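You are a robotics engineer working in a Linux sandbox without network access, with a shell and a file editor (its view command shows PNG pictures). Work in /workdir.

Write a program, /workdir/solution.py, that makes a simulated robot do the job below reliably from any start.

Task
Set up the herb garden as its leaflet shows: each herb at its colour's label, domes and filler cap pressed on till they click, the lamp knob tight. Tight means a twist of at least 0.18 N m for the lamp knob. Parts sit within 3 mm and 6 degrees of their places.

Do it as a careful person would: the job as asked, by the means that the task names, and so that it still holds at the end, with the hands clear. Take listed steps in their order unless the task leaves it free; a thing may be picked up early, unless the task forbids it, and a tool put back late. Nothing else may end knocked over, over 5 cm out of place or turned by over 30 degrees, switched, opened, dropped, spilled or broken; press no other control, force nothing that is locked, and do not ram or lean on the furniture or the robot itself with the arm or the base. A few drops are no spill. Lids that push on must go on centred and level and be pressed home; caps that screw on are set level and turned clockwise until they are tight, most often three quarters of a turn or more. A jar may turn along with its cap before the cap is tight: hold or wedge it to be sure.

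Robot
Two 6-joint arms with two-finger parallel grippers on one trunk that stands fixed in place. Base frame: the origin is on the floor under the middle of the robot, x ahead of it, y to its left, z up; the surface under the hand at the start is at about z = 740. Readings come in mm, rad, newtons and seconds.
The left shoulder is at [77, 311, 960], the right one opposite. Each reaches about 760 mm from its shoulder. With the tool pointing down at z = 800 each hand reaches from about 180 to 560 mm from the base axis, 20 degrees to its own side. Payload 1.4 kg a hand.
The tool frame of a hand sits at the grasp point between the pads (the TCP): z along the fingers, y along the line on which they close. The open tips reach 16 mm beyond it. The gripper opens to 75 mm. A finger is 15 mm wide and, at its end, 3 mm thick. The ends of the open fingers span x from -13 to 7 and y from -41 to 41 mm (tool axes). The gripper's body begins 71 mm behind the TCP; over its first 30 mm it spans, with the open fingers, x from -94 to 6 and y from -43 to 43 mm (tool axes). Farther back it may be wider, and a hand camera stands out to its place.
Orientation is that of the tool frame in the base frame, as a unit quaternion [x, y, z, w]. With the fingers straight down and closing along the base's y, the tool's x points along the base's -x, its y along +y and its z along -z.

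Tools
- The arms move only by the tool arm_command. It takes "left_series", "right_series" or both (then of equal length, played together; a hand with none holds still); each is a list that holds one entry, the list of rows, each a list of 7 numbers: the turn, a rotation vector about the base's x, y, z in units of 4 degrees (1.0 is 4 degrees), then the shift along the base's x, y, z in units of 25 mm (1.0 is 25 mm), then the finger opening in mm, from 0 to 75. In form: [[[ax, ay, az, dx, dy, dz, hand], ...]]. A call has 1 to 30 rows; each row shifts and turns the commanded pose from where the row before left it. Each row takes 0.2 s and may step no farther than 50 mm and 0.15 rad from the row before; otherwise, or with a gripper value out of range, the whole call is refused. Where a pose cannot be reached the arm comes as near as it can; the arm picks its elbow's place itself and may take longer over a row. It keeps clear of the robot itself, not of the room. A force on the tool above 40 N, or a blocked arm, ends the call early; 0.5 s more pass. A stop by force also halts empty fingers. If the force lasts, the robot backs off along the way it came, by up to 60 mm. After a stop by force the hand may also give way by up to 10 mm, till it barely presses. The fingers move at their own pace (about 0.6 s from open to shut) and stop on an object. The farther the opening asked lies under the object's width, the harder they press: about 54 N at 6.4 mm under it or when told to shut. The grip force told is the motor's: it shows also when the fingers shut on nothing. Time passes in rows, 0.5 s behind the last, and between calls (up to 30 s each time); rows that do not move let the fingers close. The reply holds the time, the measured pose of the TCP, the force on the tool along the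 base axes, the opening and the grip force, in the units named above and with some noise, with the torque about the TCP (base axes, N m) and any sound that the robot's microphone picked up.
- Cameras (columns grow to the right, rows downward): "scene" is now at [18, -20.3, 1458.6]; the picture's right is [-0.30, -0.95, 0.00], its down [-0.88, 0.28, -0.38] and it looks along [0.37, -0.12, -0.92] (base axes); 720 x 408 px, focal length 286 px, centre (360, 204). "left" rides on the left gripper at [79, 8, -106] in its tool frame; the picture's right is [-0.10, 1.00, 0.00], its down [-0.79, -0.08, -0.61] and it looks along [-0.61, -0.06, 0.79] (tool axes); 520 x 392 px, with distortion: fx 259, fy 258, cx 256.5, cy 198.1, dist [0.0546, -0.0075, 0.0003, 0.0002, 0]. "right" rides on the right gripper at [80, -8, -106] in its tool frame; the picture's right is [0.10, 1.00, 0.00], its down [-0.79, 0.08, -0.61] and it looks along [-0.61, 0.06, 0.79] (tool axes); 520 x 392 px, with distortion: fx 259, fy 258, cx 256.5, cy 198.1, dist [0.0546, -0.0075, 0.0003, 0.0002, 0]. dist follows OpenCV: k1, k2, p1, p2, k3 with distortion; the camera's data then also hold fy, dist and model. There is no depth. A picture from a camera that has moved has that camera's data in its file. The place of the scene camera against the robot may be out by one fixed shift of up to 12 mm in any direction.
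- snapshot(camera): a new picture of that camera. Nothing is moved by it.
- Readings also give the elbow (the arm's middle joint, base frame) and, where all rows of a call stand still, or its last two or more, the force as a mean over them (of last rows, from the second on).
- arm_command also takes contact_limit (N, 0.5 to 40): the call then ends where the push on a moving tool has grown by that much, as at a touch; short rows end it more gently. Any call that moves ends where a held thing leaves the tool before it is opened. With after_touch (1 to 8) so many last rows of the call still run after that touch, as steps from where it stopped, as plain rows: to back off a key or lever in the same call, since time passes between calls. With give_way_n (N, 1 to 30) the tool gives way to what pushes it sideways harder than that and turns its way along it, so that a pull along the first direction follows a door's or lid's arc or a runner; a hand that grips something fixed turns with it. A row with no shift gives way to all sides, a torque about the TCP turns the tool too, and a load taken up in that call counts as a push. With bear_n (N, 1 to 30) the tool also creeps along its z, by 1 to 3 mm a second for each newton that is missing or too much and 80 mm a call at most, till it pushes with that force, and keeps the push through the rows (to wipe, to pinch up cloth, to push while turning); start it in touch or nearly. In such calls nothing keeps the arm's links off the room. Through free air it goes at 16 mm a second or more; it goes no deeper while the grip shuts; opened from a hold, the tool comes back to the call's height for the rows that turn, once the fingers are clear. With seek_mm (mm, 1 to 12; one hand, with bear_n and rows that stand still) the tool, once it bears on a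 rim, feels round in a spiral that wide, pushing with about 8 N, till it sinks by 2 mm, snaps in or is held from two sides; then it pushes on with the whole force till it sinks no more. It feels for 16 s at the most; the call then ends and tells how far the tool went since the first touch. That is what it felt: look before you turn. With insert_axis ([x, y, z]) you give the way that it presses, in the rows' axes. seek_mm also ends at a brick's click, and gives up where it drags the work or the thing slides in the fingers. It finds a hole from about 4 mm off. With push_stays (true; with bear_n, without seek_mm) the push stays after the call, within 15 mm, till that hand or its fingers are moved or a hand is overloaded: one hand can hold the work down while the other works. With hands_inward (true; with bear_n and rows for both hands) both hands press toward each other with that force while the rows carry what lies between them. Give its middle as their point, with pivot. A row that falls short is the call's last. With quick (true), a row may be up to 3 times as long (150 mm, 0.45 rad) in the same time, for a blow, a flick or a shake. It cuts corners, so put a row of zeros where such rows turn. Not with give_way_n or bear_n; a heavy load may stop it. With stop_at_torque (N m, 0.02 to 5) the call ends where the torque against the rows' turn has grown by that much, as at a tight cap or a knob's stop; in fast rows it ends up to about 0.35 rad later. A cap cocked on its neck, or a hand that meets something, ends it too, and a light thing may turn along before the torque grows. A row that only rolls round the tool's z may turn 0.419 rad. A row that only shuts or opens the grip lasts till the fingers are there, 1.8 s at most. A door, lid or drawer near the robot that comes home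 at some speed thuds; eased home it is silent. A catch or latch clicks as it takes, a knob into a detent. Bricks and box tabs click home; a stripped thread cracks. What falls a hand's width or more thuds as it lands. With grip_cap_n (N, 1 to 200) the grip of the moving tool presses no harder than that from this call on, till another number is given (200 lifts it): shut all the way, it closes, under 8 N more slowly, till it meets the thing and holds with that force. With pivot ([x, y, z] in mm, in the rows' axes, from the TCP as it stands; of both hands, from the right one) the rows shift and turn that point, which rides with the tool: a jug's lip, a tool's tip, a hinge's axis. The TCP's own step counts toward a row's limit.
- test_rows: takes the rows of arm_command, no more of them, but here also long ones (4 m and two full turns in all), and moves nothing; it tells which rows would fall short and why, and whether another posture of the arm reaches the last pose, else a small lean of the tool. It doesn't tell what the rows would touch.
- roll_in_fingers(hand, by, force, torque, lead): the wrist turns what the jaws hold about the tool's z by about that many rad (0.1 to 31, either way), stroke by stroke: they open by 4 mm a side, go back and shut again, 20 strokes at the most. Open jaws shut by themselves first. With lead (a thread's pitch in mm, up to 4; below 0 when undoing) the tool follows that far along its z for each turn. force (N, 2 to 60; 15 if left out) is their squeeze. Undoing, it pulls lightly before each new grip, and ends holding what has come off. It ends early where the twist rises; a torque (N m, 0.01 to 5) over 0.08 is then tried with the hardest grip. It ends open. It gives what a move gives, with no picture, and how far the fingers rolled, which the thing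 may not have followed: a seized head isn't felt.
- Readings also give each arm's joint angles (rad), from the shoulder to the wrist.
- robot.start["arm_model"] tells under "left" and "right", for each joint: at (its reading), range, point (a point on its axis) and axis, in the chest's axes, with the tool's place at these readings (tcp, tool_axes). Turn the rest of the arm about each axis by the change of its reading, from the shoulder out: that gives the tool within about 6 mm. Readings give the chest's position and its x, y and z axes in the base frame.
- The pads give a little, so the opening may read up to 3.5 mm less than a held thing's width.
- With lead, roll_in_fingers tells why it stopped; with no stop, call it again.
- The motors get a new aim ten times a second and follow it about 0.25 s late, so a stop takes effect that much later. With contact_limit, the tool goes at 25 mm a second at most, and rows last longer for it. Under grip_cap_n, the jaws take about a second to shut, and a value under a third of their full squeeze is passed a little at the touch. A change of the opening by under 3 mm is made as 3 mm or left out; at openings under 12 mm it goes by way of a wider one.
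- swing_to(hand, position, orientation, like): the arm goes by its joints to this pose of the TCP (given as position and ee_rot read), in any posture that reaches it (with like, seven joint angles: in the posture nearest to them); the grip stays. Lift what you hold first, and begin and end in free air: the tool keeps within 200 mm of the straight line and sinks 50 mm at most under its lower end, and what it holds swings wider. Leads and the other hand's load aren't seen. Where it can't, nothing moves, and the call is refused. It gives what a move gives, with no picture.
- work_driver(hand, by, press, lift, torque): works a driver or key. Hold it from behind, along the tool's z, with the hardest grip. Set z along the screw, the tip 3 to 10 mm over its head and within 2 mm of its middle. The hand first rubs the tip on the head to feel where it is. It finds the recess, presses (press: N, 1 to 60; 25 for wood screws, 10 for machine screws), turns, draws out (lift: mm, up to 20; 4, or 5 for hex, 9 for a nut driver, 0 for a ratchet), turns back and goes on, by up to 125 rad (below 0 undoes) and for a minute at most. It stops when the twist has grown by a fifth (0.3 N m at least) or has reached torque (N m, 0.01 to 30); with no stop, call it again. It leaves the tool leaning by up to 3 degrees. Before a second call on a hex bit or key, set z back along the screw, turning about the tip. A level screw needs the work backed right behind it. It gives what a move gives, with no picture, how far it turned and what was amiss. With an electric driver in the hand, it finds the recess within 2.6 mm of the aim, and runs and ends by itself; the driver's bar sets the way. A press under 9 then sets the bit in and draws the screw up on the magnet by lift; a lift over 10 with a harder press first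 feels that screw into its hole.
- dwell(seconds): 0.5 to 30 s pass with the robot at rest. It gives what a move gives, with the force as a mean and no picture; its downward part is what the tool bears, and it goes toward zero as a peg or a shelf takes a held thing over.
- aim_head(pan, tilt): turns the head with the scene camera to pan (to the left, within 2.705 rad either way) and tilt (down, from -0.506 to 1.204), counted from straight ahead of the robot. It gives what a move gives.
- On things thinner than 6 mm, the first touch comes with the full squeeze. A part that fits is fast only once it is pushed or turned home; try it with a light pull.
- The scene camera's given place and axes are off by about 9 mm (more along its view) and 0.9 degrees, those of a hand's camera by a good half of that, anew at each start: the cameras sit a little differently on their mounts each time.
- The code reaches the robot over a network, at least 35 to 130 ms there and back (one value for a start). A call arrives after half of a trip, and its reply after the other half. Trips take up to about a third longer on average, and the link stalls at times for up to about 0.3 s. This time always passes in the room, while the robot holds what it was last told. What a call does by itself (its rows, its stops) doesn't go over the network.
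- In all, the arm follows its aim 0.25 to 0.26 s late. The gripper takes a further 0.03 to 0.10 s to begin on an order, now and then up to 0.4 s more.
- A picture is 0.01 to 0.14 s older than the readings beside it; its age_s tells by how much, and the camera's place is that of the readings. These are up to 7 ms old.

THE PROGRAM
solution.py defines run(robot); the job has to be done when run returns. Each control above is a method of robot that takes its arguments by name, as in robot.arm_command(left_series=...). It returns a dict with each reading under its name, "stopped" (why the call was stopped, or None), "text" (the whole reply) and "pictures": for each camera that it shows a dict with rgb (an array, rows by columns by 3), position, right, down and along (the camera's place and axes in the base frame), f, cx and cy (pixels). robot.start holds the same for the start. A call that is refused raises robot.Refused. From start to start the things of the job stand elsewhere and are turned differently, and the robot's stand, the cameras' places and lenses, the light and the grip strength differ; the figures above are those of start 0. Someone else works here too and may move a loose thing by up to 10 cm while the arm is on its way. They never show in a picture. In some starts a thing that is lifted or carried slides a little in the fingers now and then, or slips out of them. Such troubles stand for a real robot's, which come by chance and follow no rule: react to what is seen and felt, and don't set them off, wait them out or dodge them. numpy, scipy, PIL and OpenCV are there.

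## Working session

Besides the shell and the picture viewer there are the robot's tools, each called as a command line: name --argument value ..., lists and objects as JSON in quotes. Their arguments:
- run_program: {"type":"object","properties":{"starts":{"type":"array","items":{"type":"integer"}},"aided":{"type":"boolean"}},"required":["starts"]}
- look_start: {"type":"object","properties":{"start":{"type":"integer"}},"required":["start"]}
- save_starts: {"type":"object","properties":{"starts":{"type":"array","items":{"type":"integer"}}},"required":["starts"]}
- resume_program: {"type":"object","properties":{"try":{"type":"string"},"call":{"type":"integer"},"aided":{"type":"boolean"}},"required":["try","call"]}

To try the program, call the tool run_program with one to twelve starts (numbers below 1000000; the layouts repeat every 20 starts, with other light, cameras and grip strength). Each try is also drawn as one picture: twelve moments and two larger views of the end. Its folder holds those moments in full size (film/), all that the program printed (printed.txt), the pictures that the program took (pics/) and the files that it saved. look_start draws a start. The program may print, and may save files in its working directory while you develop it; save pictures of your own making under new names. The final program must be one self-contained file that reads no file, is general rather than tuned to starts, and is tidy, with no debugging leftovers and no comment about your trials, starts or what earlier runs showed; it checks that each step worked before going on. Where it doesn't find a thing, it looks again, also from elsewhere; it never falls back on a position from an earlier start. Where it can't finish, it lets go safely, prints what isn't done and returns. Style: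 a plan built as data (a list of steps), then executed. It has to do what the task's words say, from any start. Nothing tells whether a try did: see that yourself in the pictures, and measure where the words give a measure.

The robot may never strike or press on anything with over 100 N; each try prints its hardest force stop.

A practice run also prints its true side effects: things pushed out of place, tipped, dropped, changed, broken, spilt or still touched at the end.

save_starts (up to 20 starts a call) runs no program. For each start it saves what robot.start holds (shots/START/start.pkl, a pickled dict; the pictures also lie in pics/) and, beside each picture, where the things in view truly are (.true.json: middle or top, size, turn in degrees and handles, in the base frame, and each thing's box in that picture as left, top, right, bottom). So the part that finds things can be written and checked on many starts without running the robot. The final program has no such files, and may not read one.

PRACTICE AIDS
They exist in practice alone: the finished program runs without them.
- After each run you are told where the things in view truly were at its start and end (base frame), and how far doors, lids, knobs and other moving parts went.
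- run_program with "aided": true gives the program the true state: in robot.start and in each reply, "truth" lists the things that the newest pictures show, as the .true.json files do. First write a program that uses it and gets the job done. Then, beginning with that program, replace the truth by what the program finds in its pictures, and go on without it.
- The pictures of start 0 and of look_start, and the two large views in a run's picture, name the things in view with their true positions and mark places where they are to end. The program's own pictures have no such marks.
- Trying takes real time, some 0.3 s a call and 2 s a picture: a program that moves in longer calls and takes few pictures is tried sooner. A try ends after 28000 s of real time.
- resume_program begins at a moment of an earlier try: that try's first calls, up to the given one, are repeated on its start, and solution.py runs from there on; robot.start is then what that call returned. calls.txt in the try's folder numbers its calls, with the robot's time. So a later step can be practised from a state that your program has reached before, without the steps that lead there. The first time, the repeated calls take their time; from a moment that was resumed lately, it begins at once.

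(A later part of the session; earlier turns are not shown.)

View /workdir/pics/scenes0.png

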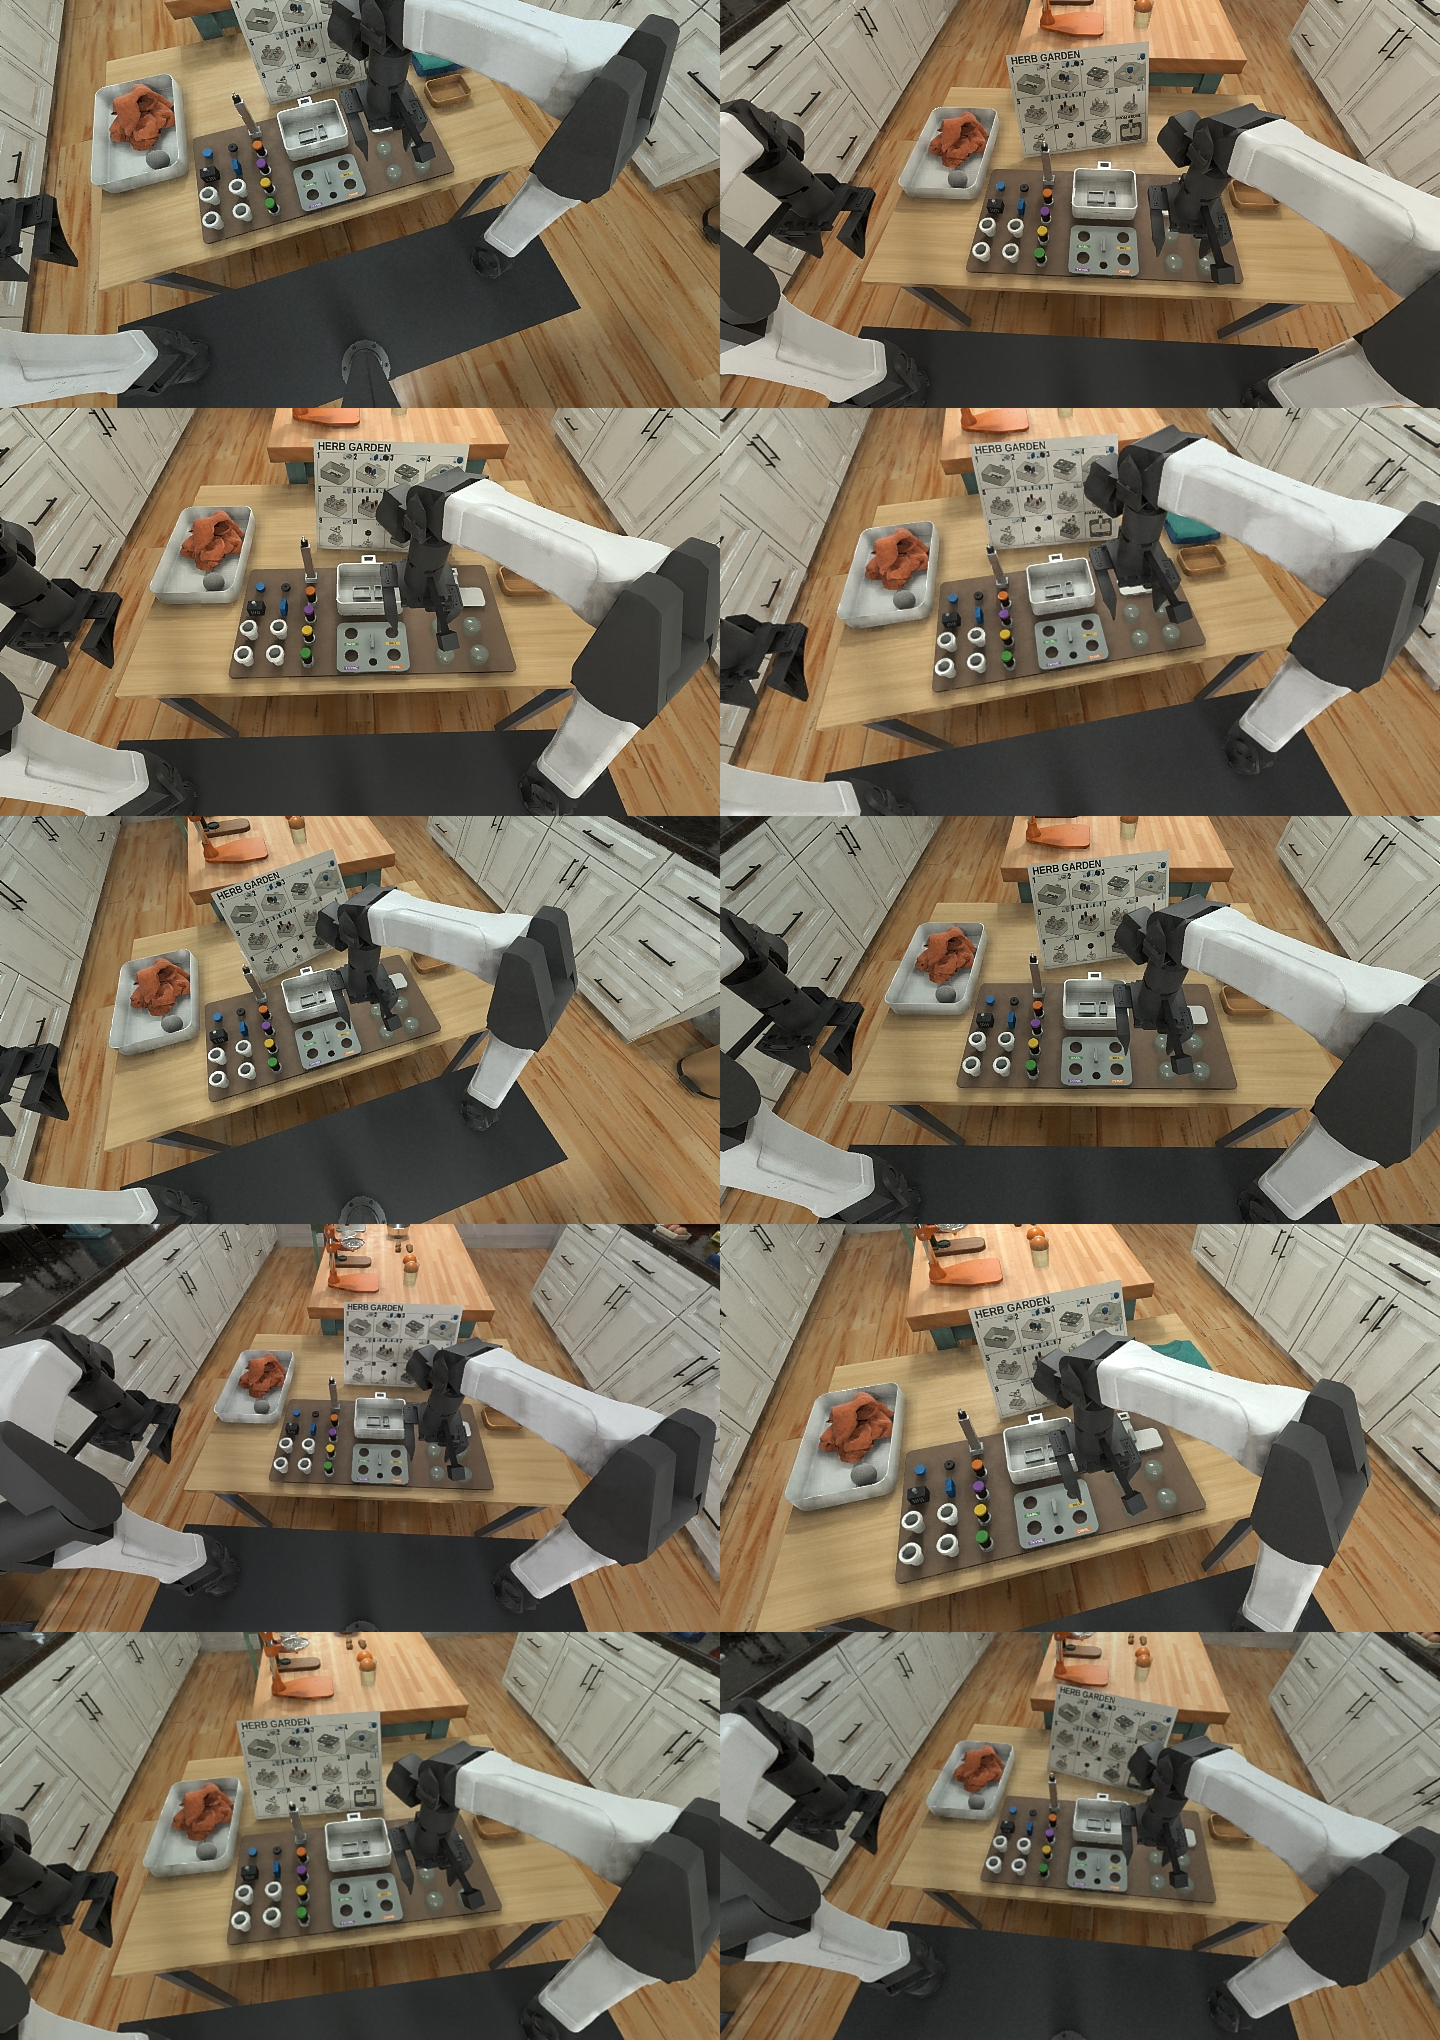

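```bash
cd /workdir; mkdir -p dev; cat > dev/base.py <<'E'
import numpy as np, pickle, time, os, sys
from scipy.spatial.transform import Rotation as Rot
np.set_printoptions(precision=1, suppress=True, linewidth=160)
DOWN = np.array([[-1,0,0],[0,1,0],[0,0,-1.]])
def rz(d): return Rot.from_euler('z',d,degrees=True).as_matrix()
def ry(d): return Rot.from_euler('y',d,degrees=True).as_matrix()
def rx(d): return Rot.from_euler('x',d,degrees=True).as_matrix()
class Ex:
    def __init__(s, robot):
        s.r=robot; s.last=robot.start; s.grip={h:s.last[h+'_grip_width'] for h in ('left','right')}; s.log=[]
    def pose(s,h): return np.array(s.last[h+'_position']), Rot.from_quat(s.last[h+'_ee_rot']).as_matrix()
    def call(s,name,**kw):
        t=time.time(); r=getattr(s.r,name)(**kw); s.dt=time.time()-t
        if 'left_position' in r: s.last=r
        return r
    def move(s,h,p,R=None,g=None,step=30,rest=1,**kw):
        p0,R0=s.pose(h)
        if R is None: R=R0
        if g is not None: s.grip[h]=g
        d=np.array(p)-p0; rv=Rot.from_matrix(R@R0.T).as_rotvec()
        n=int(max(1,np.ceil(np.linalg.norm(d)/step),np.ceil(np.linalg.norm(rv)/0.13)))
        rows=[[*(np.degrees(rv)/4/n),*(d/25/n),min(75,s.grip[h])]]*n+[[0]*6+[min(75,s.grip[h])]]*rest
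        rows=[[float(x) for x in r] for r in rows]
        while rows:
            r=s.call('arm_command',**{h+'_series':[rows[:30]]},**kw); rows=rows[30:]
        p1,R1=s.pose(h)
        print('move',h,np.array(p),'err',p1-np.array(p),np.degrees(Rot.from_matrix(R1@R.T).as_rotvec()),'F',r[h+'_contact_force'],'stop',r['stopped'],list(r['pictures']),'dt %.1f'%s.dt)
        return r
    def snap(s,c,name):
        r=s.call('snapshot',camera=c)
        p=r['pictures'][c]
        s.log.append((name,c,dict(p),{k:v for k,v in s.last.items() if k!='pictures'}))
        pickle.dump(s.log,open('log.pkl','wb'))
        return r
E
cat > solution.py <<'E'
import sys,os
print(os.getcwd(), os.listdir('.'))
E
cat dev/base.py >> solution.py
cat >> solution.py <<'E'
def run(robot):
    print([a for a in dir(robot) if not a.startswith('_')])
    print(os.path.exists('/workdir/dev/base.py'))
    e=Ex(robot)
    print(robot.start.get('truth'))
    r=e.move('right',[260,-400,1000],DOWN)
    print(r['text']); print(r.keys())
    r=e.call('aim_head',pan=0,tilt=0.9); print(r['text'], r['pictures'].keys())
    r=e.snap('scene','s0'); print(r['text'], r.keys())
    e.move('right',[400,-100,1050],ry(-45)@DOWN)
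    e.move('right',[520,-60,1060],ry(-65)@DOWN)
    e.snap('right','leaf0')
    for y,z in [(-100,1060),(40,1060),(40,990),(-100,990)]:
        e.move('right',[600,y,z],ry(-65)@DOWN)
        e.snap('right','leaf')
    e.move('right',[500,-100,1060],ry(-65)@DOWN)
E
```

```text
(no output)
```

run_program --starts '[1]' --aided true

```text
start 1: the program ran to its end; ended at 18 s after 15 calls; force stops 0; side effects: none; picture: runs/003_start1/film.png
truly, at the start (base frame, mm): water pump middle [510.0, 265.0, 771.0], turned -90.0 degrees; pump filter middle [510.0, 191.0, 766.0], turned -90.0 degrees; grow deck middle [393.0, -40.0, 763.0], turned -90.0 degrees; grow basket middle [434.0, 265.0, 773.0], turned -90.0 degrees; basil plug middle [357.0, 118.0, 777.0], turned -90.0 degrees; grow basket middle [434.0, 191.0, 773.0], turned -90.0 degrees; dill plug middle [417.0, 118.0, 777.0], turned -90.0 degrees; grow basket middle [362.0, 265.0, 773.0], turned -90.0 degrees; thyme plug middle [477.0, 118.0, 777.0], turned -90.0 degrees; grow basket middle [362.0, 191.0, 773.0], turned -90.0 degrees; chive plug middle [537.0, 118.0, 777.0], turned -90.0 degrees; lamp mast middle [617.0, 125.0, 833.0], turned -90.0 degrees; grow lamp middle [570.0, -280.0, 762.0], turned -90.0 degrees; filler cap middle [582.0, 265.0, 759.0], turned -90.0 degrees; grow dome middle [360.0, -215.0, 767.0], turned -90.0 degrees; grow dome middle [360.0, -297.0, 767.0], turned -90.0 degrees
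truly, at the end (base frame, mm): water pump middle [510.0, 265.0, 771.0], turned -90.0 degrees; pump filter middle [510.0, 191.0, 766.0], turned -90.0 degrees; grow deck middle [393.0, -40.0, 763.0], turned -90.0 degrees; grow basket middle [434.0, 265.0, 773.0], turned -90.0 degrees; basil plug middle [357.0, 118.0, 777.0], turned -90.0 degrees; grow basket middle [434.0, 191.0, 773.0], turned -90.0 degrees; dill plug middle [417.0, 118.0, 777.0], turned -90.0 degrees; grow basket middle [362.0, 265.0, 773.0], turned -90.0 degrees; thyme plug middle [477.0, 118.0, 777.0], turned -90.0 degrees; grow basket middle [362.0, 191.0, 773.0], turned -90.0 degrees; chive plug middle [537.0, 118.0, 777.0], turned -90.0 degrees; lamp mast middle [617.0, 125.0, 833.0], turned -90.0 degrees; grow lamp middle [570.0, -280.0, 762.0], turned -90.0 degrees; filler cap middle [582.0, 265.0, 759.0], turned -90.0 degrees; grow dome middle [360.0, -215.0, 767.0], turned -90.0 degrees; grow dome middle [360.0, -297.0, 767.0], turned -90.0 degrees
398.9, 999.3]
right_ee_rot: [-0.002, 1.0, -0.003, -0.001]
right_contact_force: [-0.8, 1.6, -0.9]
right_ft_torque: [-0.01, -0.01, -0.04]
right_grip_width: 75.1
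right_finger_force: 0.1
right_joint angles: [-0.38, -0.03, 0.0, 1.778, 1.391, 1.576, -0.384]
right_elbow: [71.0, -303.9, 1224.0]
right joints allow a turn about the tool's z of: [2.618, -1.745]
chest position: [-0.1, 0.0, 960.0]
chest axes: [[1.0, 0.0, 0.0], [0.0, 1.0, 0.0], [0.0, 0.0, 1.0]]
head pan, tilt: [0.03, 0.976]
dict_keys(['stopped', 'text', 'clock', 'left_position', 'left_ee_rot', 'left_contact_force', 'left_ft_torque', 'left_grip_width', 'left_finger_force', 'left_joint angles', 'left_elbow', 'right_position', 'right_ee_rot', 'right_contact_force', 'right_ft_torque', 'right_grip_width', 'right_finger_force', 'right_joint angles', 'right_elbow', "right joints allow a turn about the tool's z of", 'chest position', 'chest axes', 'head pan, tilt', 'truth', 'pictures'])
clock: 3.5
left_position: [263.1, 459.6, 975.7]
left_ee_rot: [-0.001, 1.0, 0.003, -0.005]
left_contact_force: [-0.5, -0.2, 1.1]
left_ft_torque: [0.02, -0.01, -0.01]
left_grip_width: 75.1
left_finger_force: 0.0
left_joint angles: [-0.567, 0.089, 0.0, 1.752, 1.307, 1.58, -0.567]
left_elbow: [97.0, 323.0, 1223.0]
right_position: [260.8, -398.9, 999.4]
right_ee_rot: [-0.002, 1.0, -0.003, 0.0]
right_contact_force: [-1.1, 1.2, -0.4]
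right_ft_torque: [-0.05, -0.01, -0.01]
right_grip_width: 75.1
right_finger_force: 0.1
right_joint angles: [-0.38, -0.03, 0.0, 1.778, 1.391, 1.576, -0.384]
right_elbow: [71.0, -303.9, 1224.0]
chest position: [-0.1, 0.0, 960.0]
chest axes: [[1.0, 0.0, 0.0], [0.0, 1.0, 0.0], [0.0, 0.0, 1.0]]
head pan, tilt: [-0.002, 0.901] dict_keys([])
taken dict_keys(['stopped', 'text', 'taken', 'truth', 'pictures'])
move right [ 400 -100 1050] err [-3.9 -1.3  1.1] [0.2 0.6 0.2] F [-0.5, -1.3, -1.4] stop None [] dt 2.6
move right [ 520  -60 1060] err [ 1.   2.1 -1.8] [0.2 0.2 0.7] F [-5.0, -2.3, -1.9] stop None [] dt 1.5
move right [ 600 -100 1060] err [1.4 2.  6. ] [ 0.4 -1.2 -0.7] F [-1.0, 0.2, 0.5] stop None [] dt 1.2
move right [ 600   40 1060] err [ 1.2 -5.4  1.9] [ 0.  -0.1  0.2] F [1.0, 0.1, 0.1] stop None [] dt 1.4
move right [600  40 990] err [ -0.3   3.2 -16.4] [-1.2  1.4  0.3] F [5.9, 4.0, 1.2] stop None [] dt 1.2
move right [ 600 -100  990] err [0.5 0.5 2.2] [ 0.2  0.  -0.8] F [3.6, 2.2, 0.6] stop None [] dt 1.6
move right [ 500 -100 1060] err [1.5 0.6 7.6] [ 0.6 -1.2  0.8] F [2.8, 1.5, 0.3] stop None [] dt 1.4
```

```bash
cd /workdir; ls -R runs/003_start1; head -c 1500 runs/003_start1/printed.txt; cat runs/003_start1/calls.txt | cut -c1-200
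```

```text
runs/003_start1:
calls.txt
film
film.png
log.pkl
pics
printed.txt
solution.py

runs/003_start1/film:
00_0s.png
01_0s.png
02_4s.png
03_4s.png
04_4s.png
05_9s.png
06_9s.png
07_16s.png
08_16s.png
09_16s.png
10_18s.png
11_18s.png

runs/003_start1/pics:
000_left.json
000_left.png
000_right.json
000_right.png
000_scene.json
000_scene.png
003_scene.json
003_scene.png
006_right.json
006_right.png
009_right.json
009_right.png
011_right.json
011_right.png
013_right.json
013_right.png
016_right.json
016_right.png
/workdir/runs/003_start1 ['.link', 'solution.py', 'printed.txt', 'pics']
['Refused', 'start']
True
[{'name': 'water pump', 'centre': [510.0, 265.0, 771.0], 'size': [40.0, 28.0, 44.0], 'yaw': -90.0, 'tilt': 0, 'foot_top_z': [749.0, 793.0]}, {'name': 'pump filter', 'centre': [510.0, 191.0, 766.0], 'size': [14.0, 34.0, 34.0], 'yaw': -90.0, 'tilt': 0, 'foot_top_z': [749.0, 783.0]}, {'name': 'grow deck', 'centre': [393.0, -40.0, 763.0], 'size': [176.0, 136.0, 29.0], 'yaw': -90.0, 'tilt': 0, 'foot_top_z': [749.0, 778.0]}, {'name': 'grow basket', 'centre': [434.0, 265.0, 773.0], 'size': [41.0, 41.0, 48.0], 'yaw': -90.0, 'tilt': 0, 'foot_top_z': [749.0, 796.0]}, {'name': 'basil plug', 'centre': [357.0, 118.0, 777.0], 'size': [25.0, 25.0, 56.0], 'yaw': -90.0, 'tilt': 0, 'foot_top_z': [749.0, 805.0]}, {'name': 'grow basket', 'centre': [434.0, 191.0, 773.0], 'size': [41.0, 41.0, 48.0], 'yaw': -90.0, 'tilt': 0, 'foot_top_z': [749.0, 796.0]}, {'name': 'dill plug', 'centre': [417.0, 118.0, 777.0], 'size': [25.0, 25.0, 56.0], 'yaw': -90.0, 'tilt': 0, 'foot_top_z': [749.0, 805.0]}, {'name': 'grow basket', 'centre': [362.0, 265.0, 773.0], 'size': [41.0, 41.0, 48.0], 'yaw': -90.0, 'tilt': 0, 'foot_top_z': [749.0, 796.0]}, {'name': 'thyme plug', 'centre': [477.0, 118.0, 777.0],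 'size': [25.0, 25.0, 56.0], 'yaw': -90.0, 'tilt': 0, 'foot_top_z': [749.0, 805.0]}, {'name': 'grow basket', 'centre': [362.0, 191.0, 773.0], 'size': [41.0, 41.0, 48.0], 'yaw': -90.0, 'tilt': 0, 'foot_top_z': [749.0, 796.1 2.4 s arm_command
2 3.5 s aim_head
3 3.7 s snapshot
4 6.9 s arm_command
5 8.7 s arm_command
6 8.8 s snapshot
7 10.2 s arm_command
8 10.2 s snapshot
9 12.0 s arm_command
10 12.1 s snapshot
11 13.6 s arm_command
12 13.7 s snapshot
13 15.6 s arm_command
14 15.7 s snapshot
15 17.5 s arm_command
```

View /workdir/runs/003_start1/film.png

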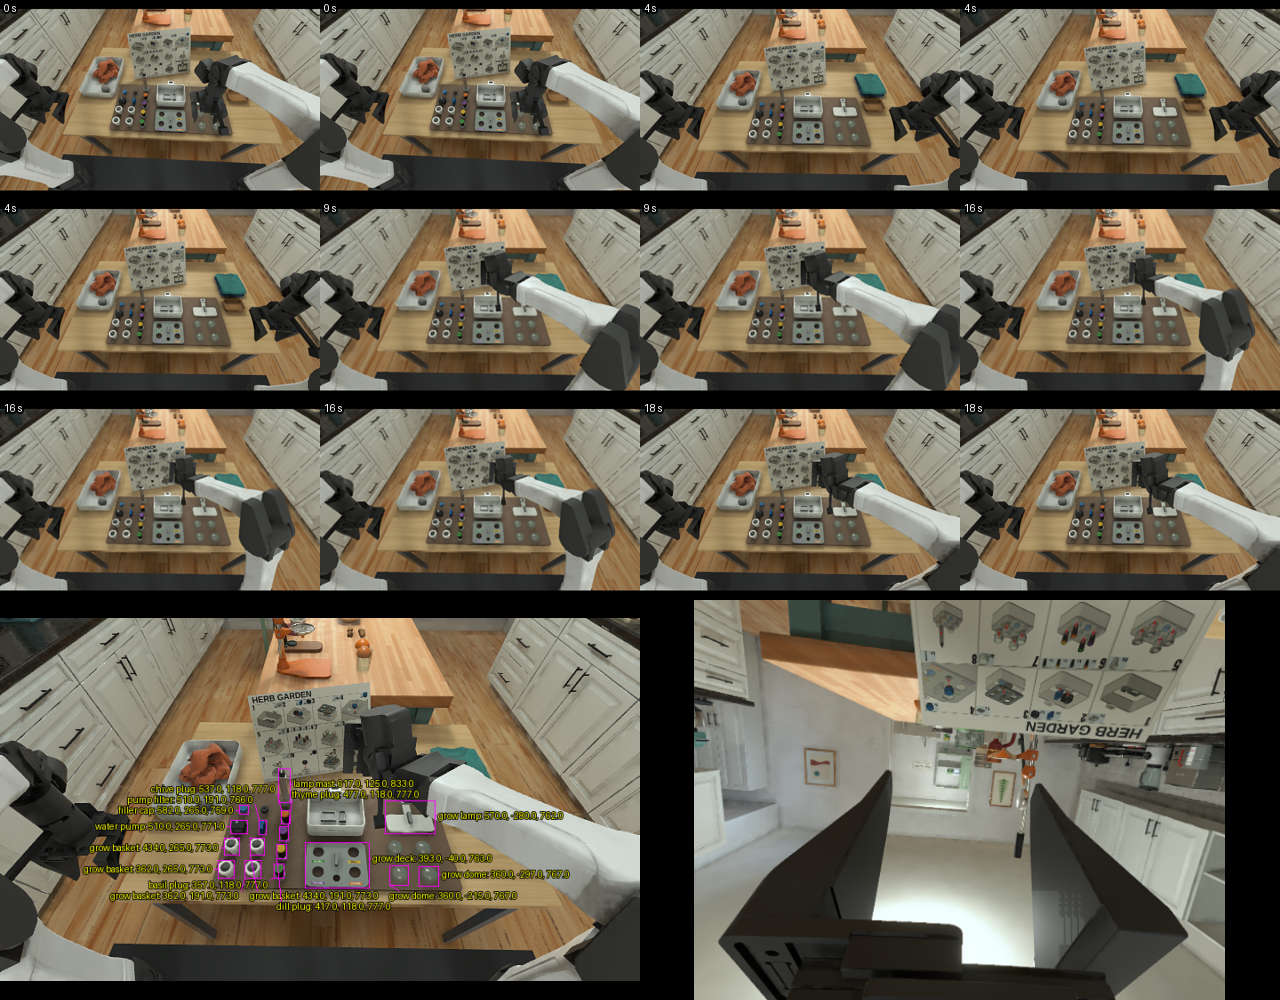

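```bash
cd /workdir; cat > dev/mont.py <<'E'
import sys,cv2,numpy as np
# usage: mont.py out cols scale rot files...
out,cols,sc,rot=sys.argv[1],int(sys.argv[2]),float(sys.argv[3]),int(sys.argv[4])
ims=[]
for f in sys.argv[5:]:
    im=cv2.imread(f)
    if rot and 'scene' not in f: im=im[::-1,::-1].copy()
    im=cv2.resize(im,None,fx=sc,fy=sc,interpolation=cv2.INTER_CUBIC if sc>1 else cv2.INTER_AREA)
    cv2.putText(im,f.split('/')[-1][:-4],(3,14),0,0.5,(0,255,255),1)
    ims.append(im)
h=max(i.shape[0] for i in ims); w=max(i.shape[1] for i in ims)
rows=(len(ims)+cols-1)//cols
M=np.zeros((rows*h,cols*w,3),np.uint8)
for k,i in enumerate(ims): M[k//cols*h:k//cols*h+i.shape[0],k%cols*w:k%cols*w+i.shape[1]]=i
cv2.imwrite(out,M)
E
python3 dev/mont.py pics/m.png 2 1.6 1 runs/003_start1/pics/0{09,11,13,16}_right.png
```

```text
(no output)
```

View /workdir/pics/m.png

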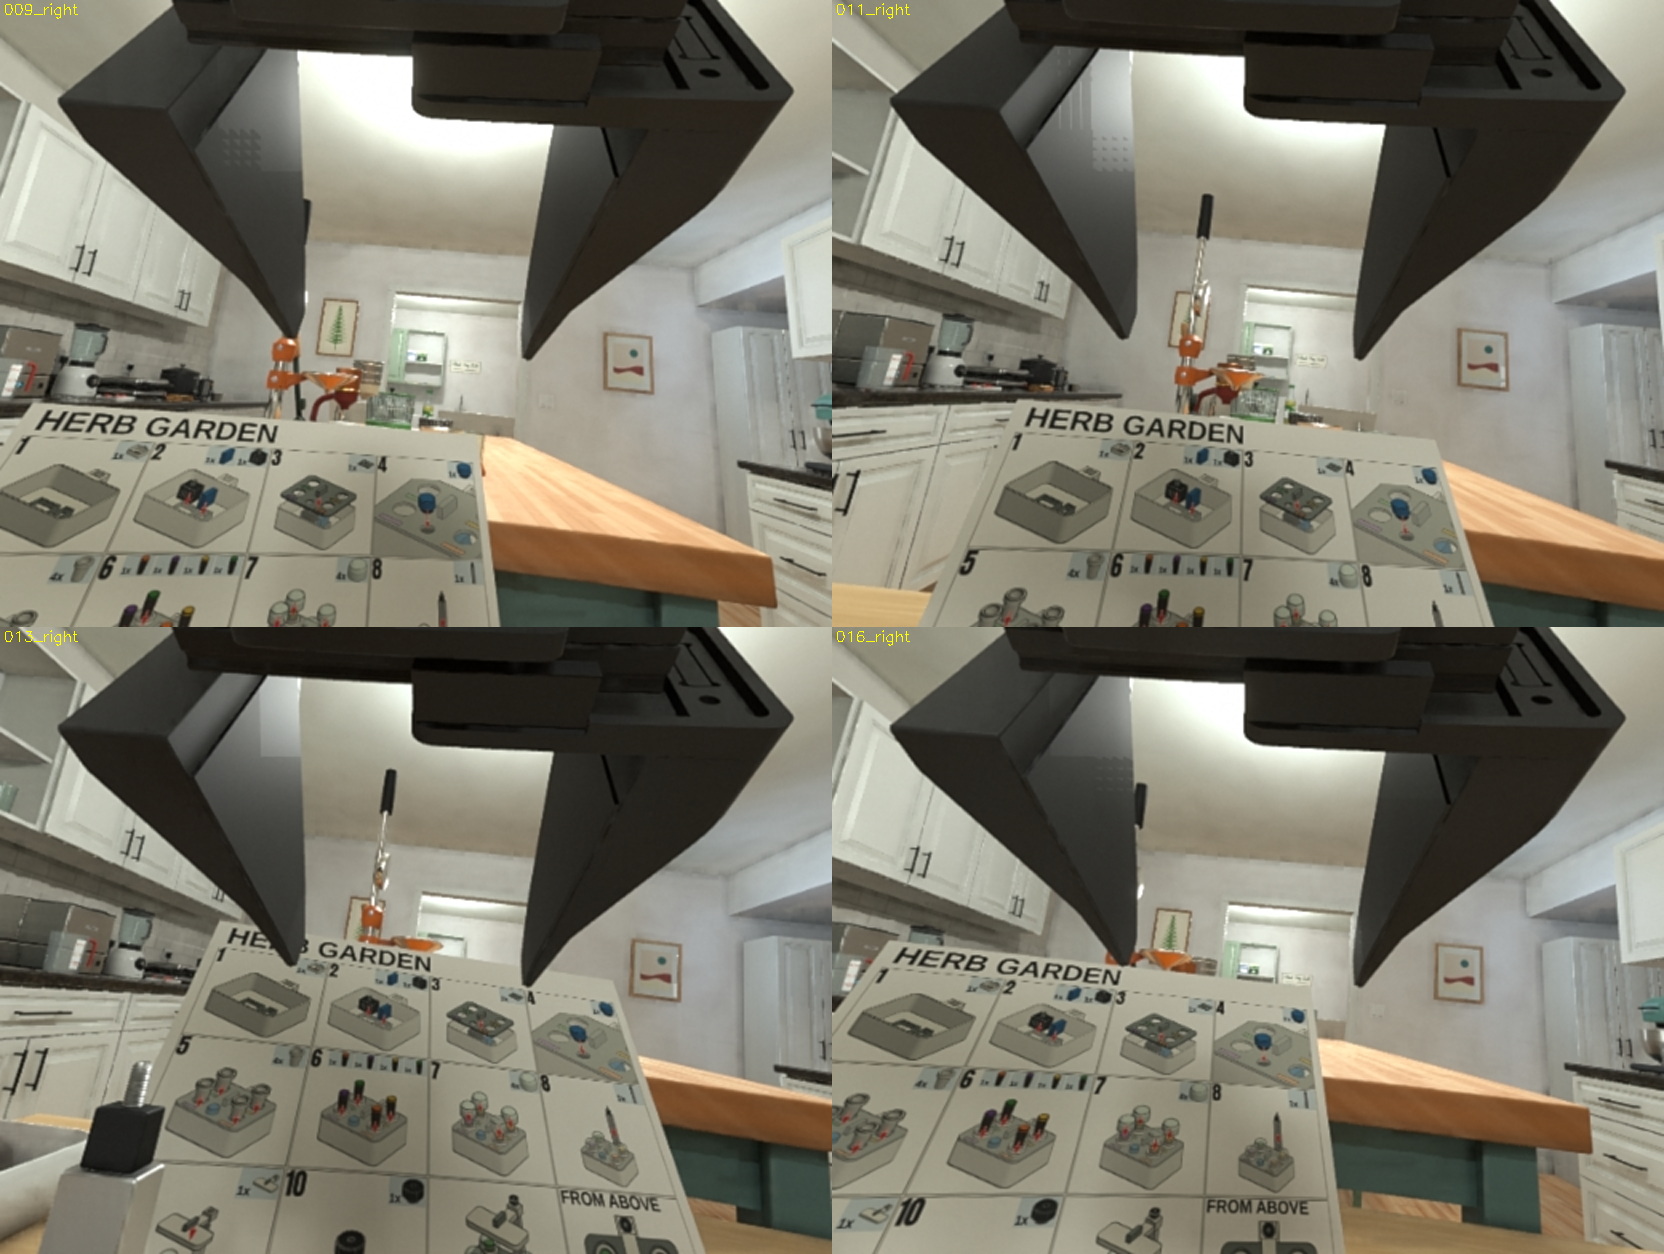

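```bash
cd /workdir; cat > dev/kin.py <<'E'
import numpy as np, pickle
from scipy.spatial.transform import Rotation as Rot
class Kin:
    def __init__(s, start, h):
        m=start['arm_model'][h]; use=[0,1,3,4,5,6]
        s.at=np.array(m['at'])[use]; s.rng=np.array(m['range'])[use]
        s.pt=np.array(m['point'])[use]+[0,0,960.]; s.ax=np.array(m['axis'])[use]
        s.ax/=np.linalg.norm(s.ax,axis=1)[:,None]
        s.tcp=np.array(m['tcp'])+[0,0,960.]; s.R=Rot.from_matrix(np.array(m['tool_axes']).T).as_matrix()
    def fk(s,q,jac=False):
        R=np.eye(3); t=np.zeros(3); P=[];A=[]
        for i in range(6):
            p=R@s.pt[i]+t; a=R@s.ax[i]; P.append(p);A.append(a)
            D=Rot.from_rotvec(a*(q[i]-s.at[i])).as_matrix()
            R=D@R; t=D@(t-p)+p
        p=R@s.tcp+t
        if not jac: return p,R@s.R
        A=np.array(A);P=np.array(P)
        return p,R@s.R,np.vstack([np.cross(A,p-P).T,A.T]),P
    def ik(s,p,R,q=None):
        q=s.at.copy() if q is None else np.array(q,float)
        W=np.array([1,1,1,200,200,200.])
        for it in range(60):
            p1,R1,J,_=s.fk(q,True)
            e=np.r_[p-p1,Rot.from_matrix(R@R1.T).as_rotvec()]*W
            if np.linalg.norm(e)<0.05: break
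            J=J*W[:,None]
            dq=np.linalg.solve(J.T@J+100*np.eye(6),J.T@e)
            dq*=min(1,0.4/np.abs(dq).max())
            q=np.clip(q+dq,s.rng[:,0],s.rng[:,1])
        return q,np.linalg.norm(e)
E
cat > dev/t1.py <<'E'
import sys; sys.path.insert(0,'/workdir/dev')
from base import *; from kin import *
np.set_printoptions(precision=2)
st=pickle.load(open('shots/0/start.pkl','rb'))
K={h:Kin(st,h) for h in('left','right')}
L=pickle.load(open('runs/003_start1/log.pkl','rb'))
for n,c,p,r in L:
    q=np.array(r['right_joint angles'])[[0,1,3,4,5,6]]
    pp,R=K['right'].fk(q); print(q,pp-r['right_position'],np.degrees(Rot.from_matrix(R@Rot.from_quat(r['right_ee_rot']).as_matrix().T).as_rotvec()))
def mintilt(h,p,yaw):
    for t in range(0,91,3):
        q,e=K[h].ik(np.array(p,float),rz(yaw)@ry(-t)@DOWN)
        if e<0.1: return t,q
    return None
for n,p in dict(pump=(510,265,780),filt=(510,191,775),cap=(582,265,762),knob=(582,191,760),chive=(537,118,795),basil=(357,118,795),mast=(617,125,860),tank=(560,-40,780),deck=(393,-40,770),holeFL=(590,8,830),holeFR=(590,-88,830),sock=(640,-40,880),top=(640,-40,950),lamp=(570,-280,770),dome=(442,-215,770)).items():
    for h in K:
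        print(n,h,[ (y,(lambda r:r and r[0])(mintilt(h,p,y))) for y in (-90,-60,-30,0,30,60,90)])
E
python3 dev/t1.py
```

```text
[-0.38 -0.03  1.78  1.39  1.58 -0.38] [ 0.39 -0.2   0.01] [ 0.01 -0.03 -0.  ]
[0.63 0.27 1.57 0.25 2.12 0.3 ] [-0.56  0.36  0.64] [-0.01 -0.05 -0.06]
[0.46 0.46 1.32 0.26 2.   0.21] [-0.18  0.61 -0.13] [-0.05 -0.03  0.16]
[0.69 0.91 0.56 0.65 2.18 0.33] [-0.25  0.75 -0.63] [0.02 0.03 0.13]
[0.7  0.87 0.96 0.32 2.19 0.34] [-0.27  0.65  1.06] [ 0.08 -0.17  0.04]
[0.46 0.49 1.55 0.02 2.   0.22] [-0.08 -0.2  -0.21] [-0.04 -0.01 -0.01]
pump left [(-90, 0), (-60, 0), (-30, 0), (0, 0), (30, 0), (60, 0), (90, 0)]
pump right [(-90, None), (-60, None), (-30, None), (0, None), (30, 66), (60, 63), (90, None)]
filt left [(-90, 0), (-60, 0), (-30, 0), (0, 0), (30, 0), (60, 0), (90, 0)]
filt right [(-90, None), (-60, None), (-30, None), (0, 63), (30, 45), (60, 45), (90, 57)]
cap left [(-90, 0), (-60, 6), (-30, 9), (0, 9), (30, 9), (60, 6), (90, 0)]
cap right [(-90, None), (-60, None), (-30, None), (0, None), (30, None), (60, None), (90, None)]
knob left [(-90, 9), (-60, 12), (-30, 12), (0, 12), (30, 12), (60, 12), (90, 0)]
knob right [(-90, None), (-60, None), (-30, None), (0, None), (30, 63), (60, 63), (90, None)]
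chive left [(-90, 0), (-60, 6), (-30, 6), (0, 6), (30, 6), (60, 0), (90, 0)]
chive right [(-90, None), (-60, None), (-30, None), (0, 45), (30, 36), (60, 39), (90, 51)]
basil left [(-90, 0), (-60, 0), (-30, 0), (0, 0), (30, 0), (60, 0), (90, 0)]
basil right [(-90, None), (-60, 0), (-30, 0), (0, 6), (30, 6), (60, 9), (90, 6)]
mast left [(-90, 87), (-60, 33), (-30, 27), (0, 27), (30, 36), (60, None), (90, None)]
mast right [(-90, None), (-60, None), (-30, None), (0, 69), (30, 57), (60, 60), (90, None)]
tank left [(-90, 45), (-60, 30), (-30, 30), (0, 33), (30, 60), (60, None), (90, None)]
tank right [(-90, None), (-60, None), (-30, 27), (0, 21), (30, 18), (60, 21), (90, 27)]
deck left [(-90, 0), (-60, 0), (-30, 0), (0, 0), (30, 0), (60, 0), (90, None)]
deck right [(-90, None), (-60, 0), (-30, 0), (0, 0), (30, 0), (60, 0), (90, 0)]
holeFL left [(-90, 54), (-60, 33), (-30, 30), (0, 33), (30, 51), (60, None), (90, None)]
holeFL right [(-90, None), (-60, None), (-30, 57), (0, 36), (30, 33), (60, 36), (90, 57)]
holeFR left [(-90, 69), (-60, 45), (-30, 42), (0, 51), (30, None), (60, None), (90, None)]
holeFR right [(-90, None), (-60, None), (-30, 30), (0, 24), (30, 24), (60, 27), (90, 45)]
sock left [(-90, 87), (-60, 54), (-30, 48), (0, 54), (30, 87), (60, None), (90, None)]
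sock right [(-90, None), (-60, None), (-30, 63), (0, 42), (30, 42), (60, 48), (90, 81)]
top left [(-90, 90), (-60, 60), (-30, 54), (0, 60), (30, 90), (60, None), (90, None)]
top right [(-90, None), (-60, None), (-30, 69), (0, 48), (30, 45), (60, 54), (90, 84)]
lamp left [(-90, None), (-60, None), (-30, None), (0, None), (30, None), (60, None), (90, None)]
lamp right [(-90, 0), (-60, 0), (-30, 6), (0, 6), (30, 6), (60, 3), (90, 0)]
dome left [(-90, 45), (-60, 39), (-30, 39), (0, 60), (30, None), (60, None), (90, None)]
dome right [(-90, 0), (-60, 0), (-30, 0), (0, 0), (30, 0), (60, 0), (90, 0)]
```

```bash
cd /workdir; cat > dev/cam.py <<'E'
import numpy as np, cv2, json
def load(f):
    c=json.load(open(f[:-4]+'.json')); c['rgb']=cv2.imread(f)[:,:,::-1].copy(); return c
def KR(c):
    K=np.array([[c['f'],0,c['cx']],[0,c.get('fy',c['f']),c['cy']],[0,0,1.]])
    return K,np.array(c.get('dist',np.zeros(5)),float),np.array([c['right'],c['down'],c['along']],float),np.array(c['position'],float)
def ray(c,u,v):
    K,d,R,p=KR(c); x=cv2.undistortPoints(np.array([[[u,v]]],float),K,d)[0,0]
    r=R.T@np.r_[x,1]; return p,r/np.linalg.norm(r)
def tri(rays):
    A=0;b=0
    for p,r in rays:
        M=np.eye(3)-np.outer(r,r);A=A+M;b=b+M@p
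    return np.linalg.solve(A,b)
def onz(c,u,v,z):
    p,r=ray(c,u,v); return p+r*(z-p[2])/r[2]
E
cat > dev/t2.py <<'E'
from cam import *
np.set_printoptions(precision=1,suppress=True)
d='/workdir/runs/003_start1/pics/'
a=load(d+'011_right.png');b=load(d+'016_right.png');s=load(d+'000_scene.png')
print(tri([ray(a,406,141),ray(b,484,195),ray(s,287,56)]),tri([ray(a,141,116),ray(b,220,166),ray(s,428,42)]))
print(onz(s,300,157,745),onz(s,425,145,745))
E
python3 dev/t2.py
```

```text
[ 828.8  233.2 1018.4] [ 937.4 -158.6 1013.7]
[712.8 219.6 745. ] [ 779.9 -197.4  745. ]
```

```bash
cd /workdir; cat >> dev/base.py <<'E'
E
cat > solution.py <<'E'
import sys; sys.path.insert(0,'/workdir/dev')
from base import *; from kin import *
def run(robot):
    e=Ex(robot)
    K={h:Kin(robot.start,h) for h in('left','right')}
    def view(h,p,yaw,pitch,name):
        R=rz(yaw)@ry(-pitch)@DOWN
        q,err=K[h].ik(np.array(p,float),R)
        if err>0.5: print('unreachable',p,yaw,pitch,err); return
        e.move(h,p,R); e.snap(h,name)
    e.move('right',[450,-150,1020],rz(20)@ry(-40)@DOWN)
    for p,yaw,pitch in [([715,-110,1010],20,62),([700,-10,1010],25,65),([690,-10,950],25,60),([700,-110,950],20,55),([690,-100,890],20,50),([680,-15,890],25,52),([685,-90,860],20,50)]:
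        view('right',p,yaw,pitch,'leaf')
    e.move('right',[600,-150,1000],rz(20)@ry(-40)@DOWN)
    e.move('right',[300,-350,1000],DOWN)
    e.move('left',[450,250,1050],rz(-10)@ry(-40)@DOWN)
    for p,yaw,pitch in [([715,190,1020],-10,58),([715,100,1020],-15,60),([690,200,980],-10,42),([680,90,1000],-15,45),([690,225,900],-5,45)]:
        e.move('left',[p[0],p[1],1020],rz(yaw)@ry(-pitch)@DOWN) if p[2]<950 else 0
        view('left',p,yaw,pitch,'leaf')
    e.move('left',[600,250,1020],rz(-10)@ry(-40)@DOWN)
E
```

```text
(no output)
```

run_program --starts '[1]'

```text
start 1: the program ran to its end; ended at 29 s after 22 calls; force stops 0; side effects: none; picture: runs/004_start1/film.png
truly, at the start (base frame, mm): water pump middle [510.0, 265.0, 771.0], turned -90.0 degrees; pump filter middle [510.0, 191.0, 766.0], turned -90.0 degrees; grow deck middle [393.0, -40.0, 763.0], turned -90.0 degrees; grow basket middle [434.0, 265.0, 773.0], turned -90.0 degrees; basil plug middle [357.0, 118.0, 777.0], turned -90.0 degrees; grow basket middle [434.0, 191.0, 773.0], turned -90.0 degrees; dill plug middle [417.0, 118.0, 777.0], turned -90.0 degrees; grow basket middle [362.0, 265.0, 773.0], turned -90.0 degrees; thyme plug middle [477.0, 118.0, 777.0], turned -90.0 degrees; grow basket middle [362.0, 191.0, 773.0], turned -90.0 degrees; chive plug middle [537.0, 118.0, 777.0], turned -90.0 degrees; lamp mast middle [617.0, 125.0, 833.0], turned -90.0 degrees; grow lamp middle [570.0, -280.0, 762.0], turned -90.0 degrees; filler cap middle [582.0, 265.0, 759.0], turned -90.0 degrees; grow dome middle [360.0, -215.0, 767.0], turned -90.0 degrees; grow dome middle [360.0, -297.0, 767.0], turned -90.0 degrees
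truly, at the end (base frame, mm): water pump middle [510.0, 265.0, 771.0], turned -90.0 degrees; pump filter middle [510.0, 191.0, 766.0], turned -90.0 degrees; grow deck middle [393.0, -40.0, 763.0], turned -90.0 degrees; grow basket middle [434.0, 265.0, 773.0], turned -90.0 degrees; basil plug middle [357.0, 118.0, 777.0], turned -90.0 degrees; grow basket middle [434.0, 191.0, 773.0], turned -90.0 degrees; dill plug middle [417.0, 118.0, 777.0], turned -90.0 degrees; grow basket middle [362.0, 265.0, 773.0], turned -90.0 degrees; thyme plug middle [477.0, 118.0, 777.0], turned -90.0 degrees; grow basket middle [362.0, 191.0, 773.0], turned -90.0 degrees; chive plug middle [537.0, 118.0, 777.0], turned -90.0 degrees; lamp mast middle [617.0, 125.0, 833.0], turned -90.0 degrees; grow lamp middle [570.0, -280.0, 762.0], turned -90.0 degrees; filler cap middle [582.0, 265.0, 759.0], turned -90.0 degrees; grow dome middle [360.0, -215.0, 767.0], turned -90.0 degrees; grow dome middle [360.0, -297.0, 767.0], turned -90.0 degrees
move right [ 450 -150 1020] err [ 0.8  1.9 -2.3] [-0.2  0.7  0.1] F [2.9, 1.9, 1.5] stop None [] dt 1.7
move right [ 715 -110 1010] err [-1.2  0.  12.5] [ 0.4 -1.4  0.1] F [-7.1, -1.7, -2.4] stop None [] dt 2.3
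unreachable [700, -10, 1010] 25 65 2.6284101747060418
move right [690 -10 950] err [ 0.9 -3.6 -5.7] [-0.3  0.6  0.1] F [-0.2, 0.3, 1.3] stop None [] dt 1.8
move right [ 700 -110  950] err [  1.4   4.1 -15.3] [-0.1  0.8 -0.4] F [5.3, 2.2, -0.8] stop None [] dt 1.6
move right [ 690 -100  890] err [-0.4 -4.6  9.8] [ 0.3 -0.3  0.1] F [3.4, 0.2, 0.7] stop None [] dt 1.2
move right [680 -15 890] err [-0.4  3.2  7.9] [ 0.3 -1.1  0.2] F [-0.7, -0.1, 1.4] stop None [] dt 1.6
move right [685 -90 860] err [ -4.6   0.9 -16.9] [-0.6  1.7  0.1] F [10.0, 2.2, 0.0] stop None [] dt 1.6
move right [ 600 -150 1000] err [4.1 1.7 2. ] [ 0.2 -0.1 -0.3] F [-0.1, 1.0, -1.7] stop None [] dt 2.4
move right [ 300 -350 1000] err [ 0.4 -2.8  7.1] [ 0.  -0.8  0.3] F [1.8, -0.1, 0.9] stop None [] dt 2.9
move left [ 450  250 1050] err [-3.8  3.1 -0.2] [-0.1  0.2 -0.2] F [-2.9, 1.4, -2.9] stop None [] dt 3.1
move left [ 715  190 1020] err [4.  2.2 7.9] [-0.2 -1.4  0.1] F [-4.1, 1.0, -1.6] stop None [] dt 2.5
unreachable [715, 100, 1020] -15 60 9.205956942615797
unreachable [690, 200, 980] -10 42 21.436452849052138
unreachable [680, 90, 1000] -15 45 30.613207286354672
move left [ 690  225 1020] err [ 25.2 -31.1  22.5] [ -1.8 -15.3  -4.6] F [-4.6, 1.5, -0.1] stop None [] dt 0.9
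move left [690 225 900] err [ -2.1  -8.  -29.4] [ 0.2  3.7 -0.6] F [8.7, -1.1, 0.6] stop None [] dt 1.8
move left [ 600  250 1020] err [ 2.7 -2.   2.4] [-0.1 -0.6  1.2] F [3.9, -0.3, 0.0] stop None [] dt 1.9
```

```bash
cd /workdir; ls runs/004_start1/pics/*.png; python3 dev/mont.py pics/m.png 2 1.9 1 $(ls runs/004_start1/pics/*.png | grep -v 000_ | head -4);  python3 dev/mont.py pics/m2.png 2 1.9 1 $(ls runs/004_start1/pics/*.png | grep -v 000_ | tail -4)
```

```text
runs/004_start1/pics/000_left.png
runs/004_start1/pics/000_right.png
runs/004_start1/pics/000_scene.png
runs/004_start1/pics/003_right.png
runs/004_start1/pics/006_right.png
runs/004_start1/pics/008_right.png
runs/004_start1/pics/010_right.png
runs/004_start1/pics/012_right.png
runs/004_start1/pics/015_right.png
runs/004_start1/pics/022_left.png
runs/004_start1/pics/025_left.png
```

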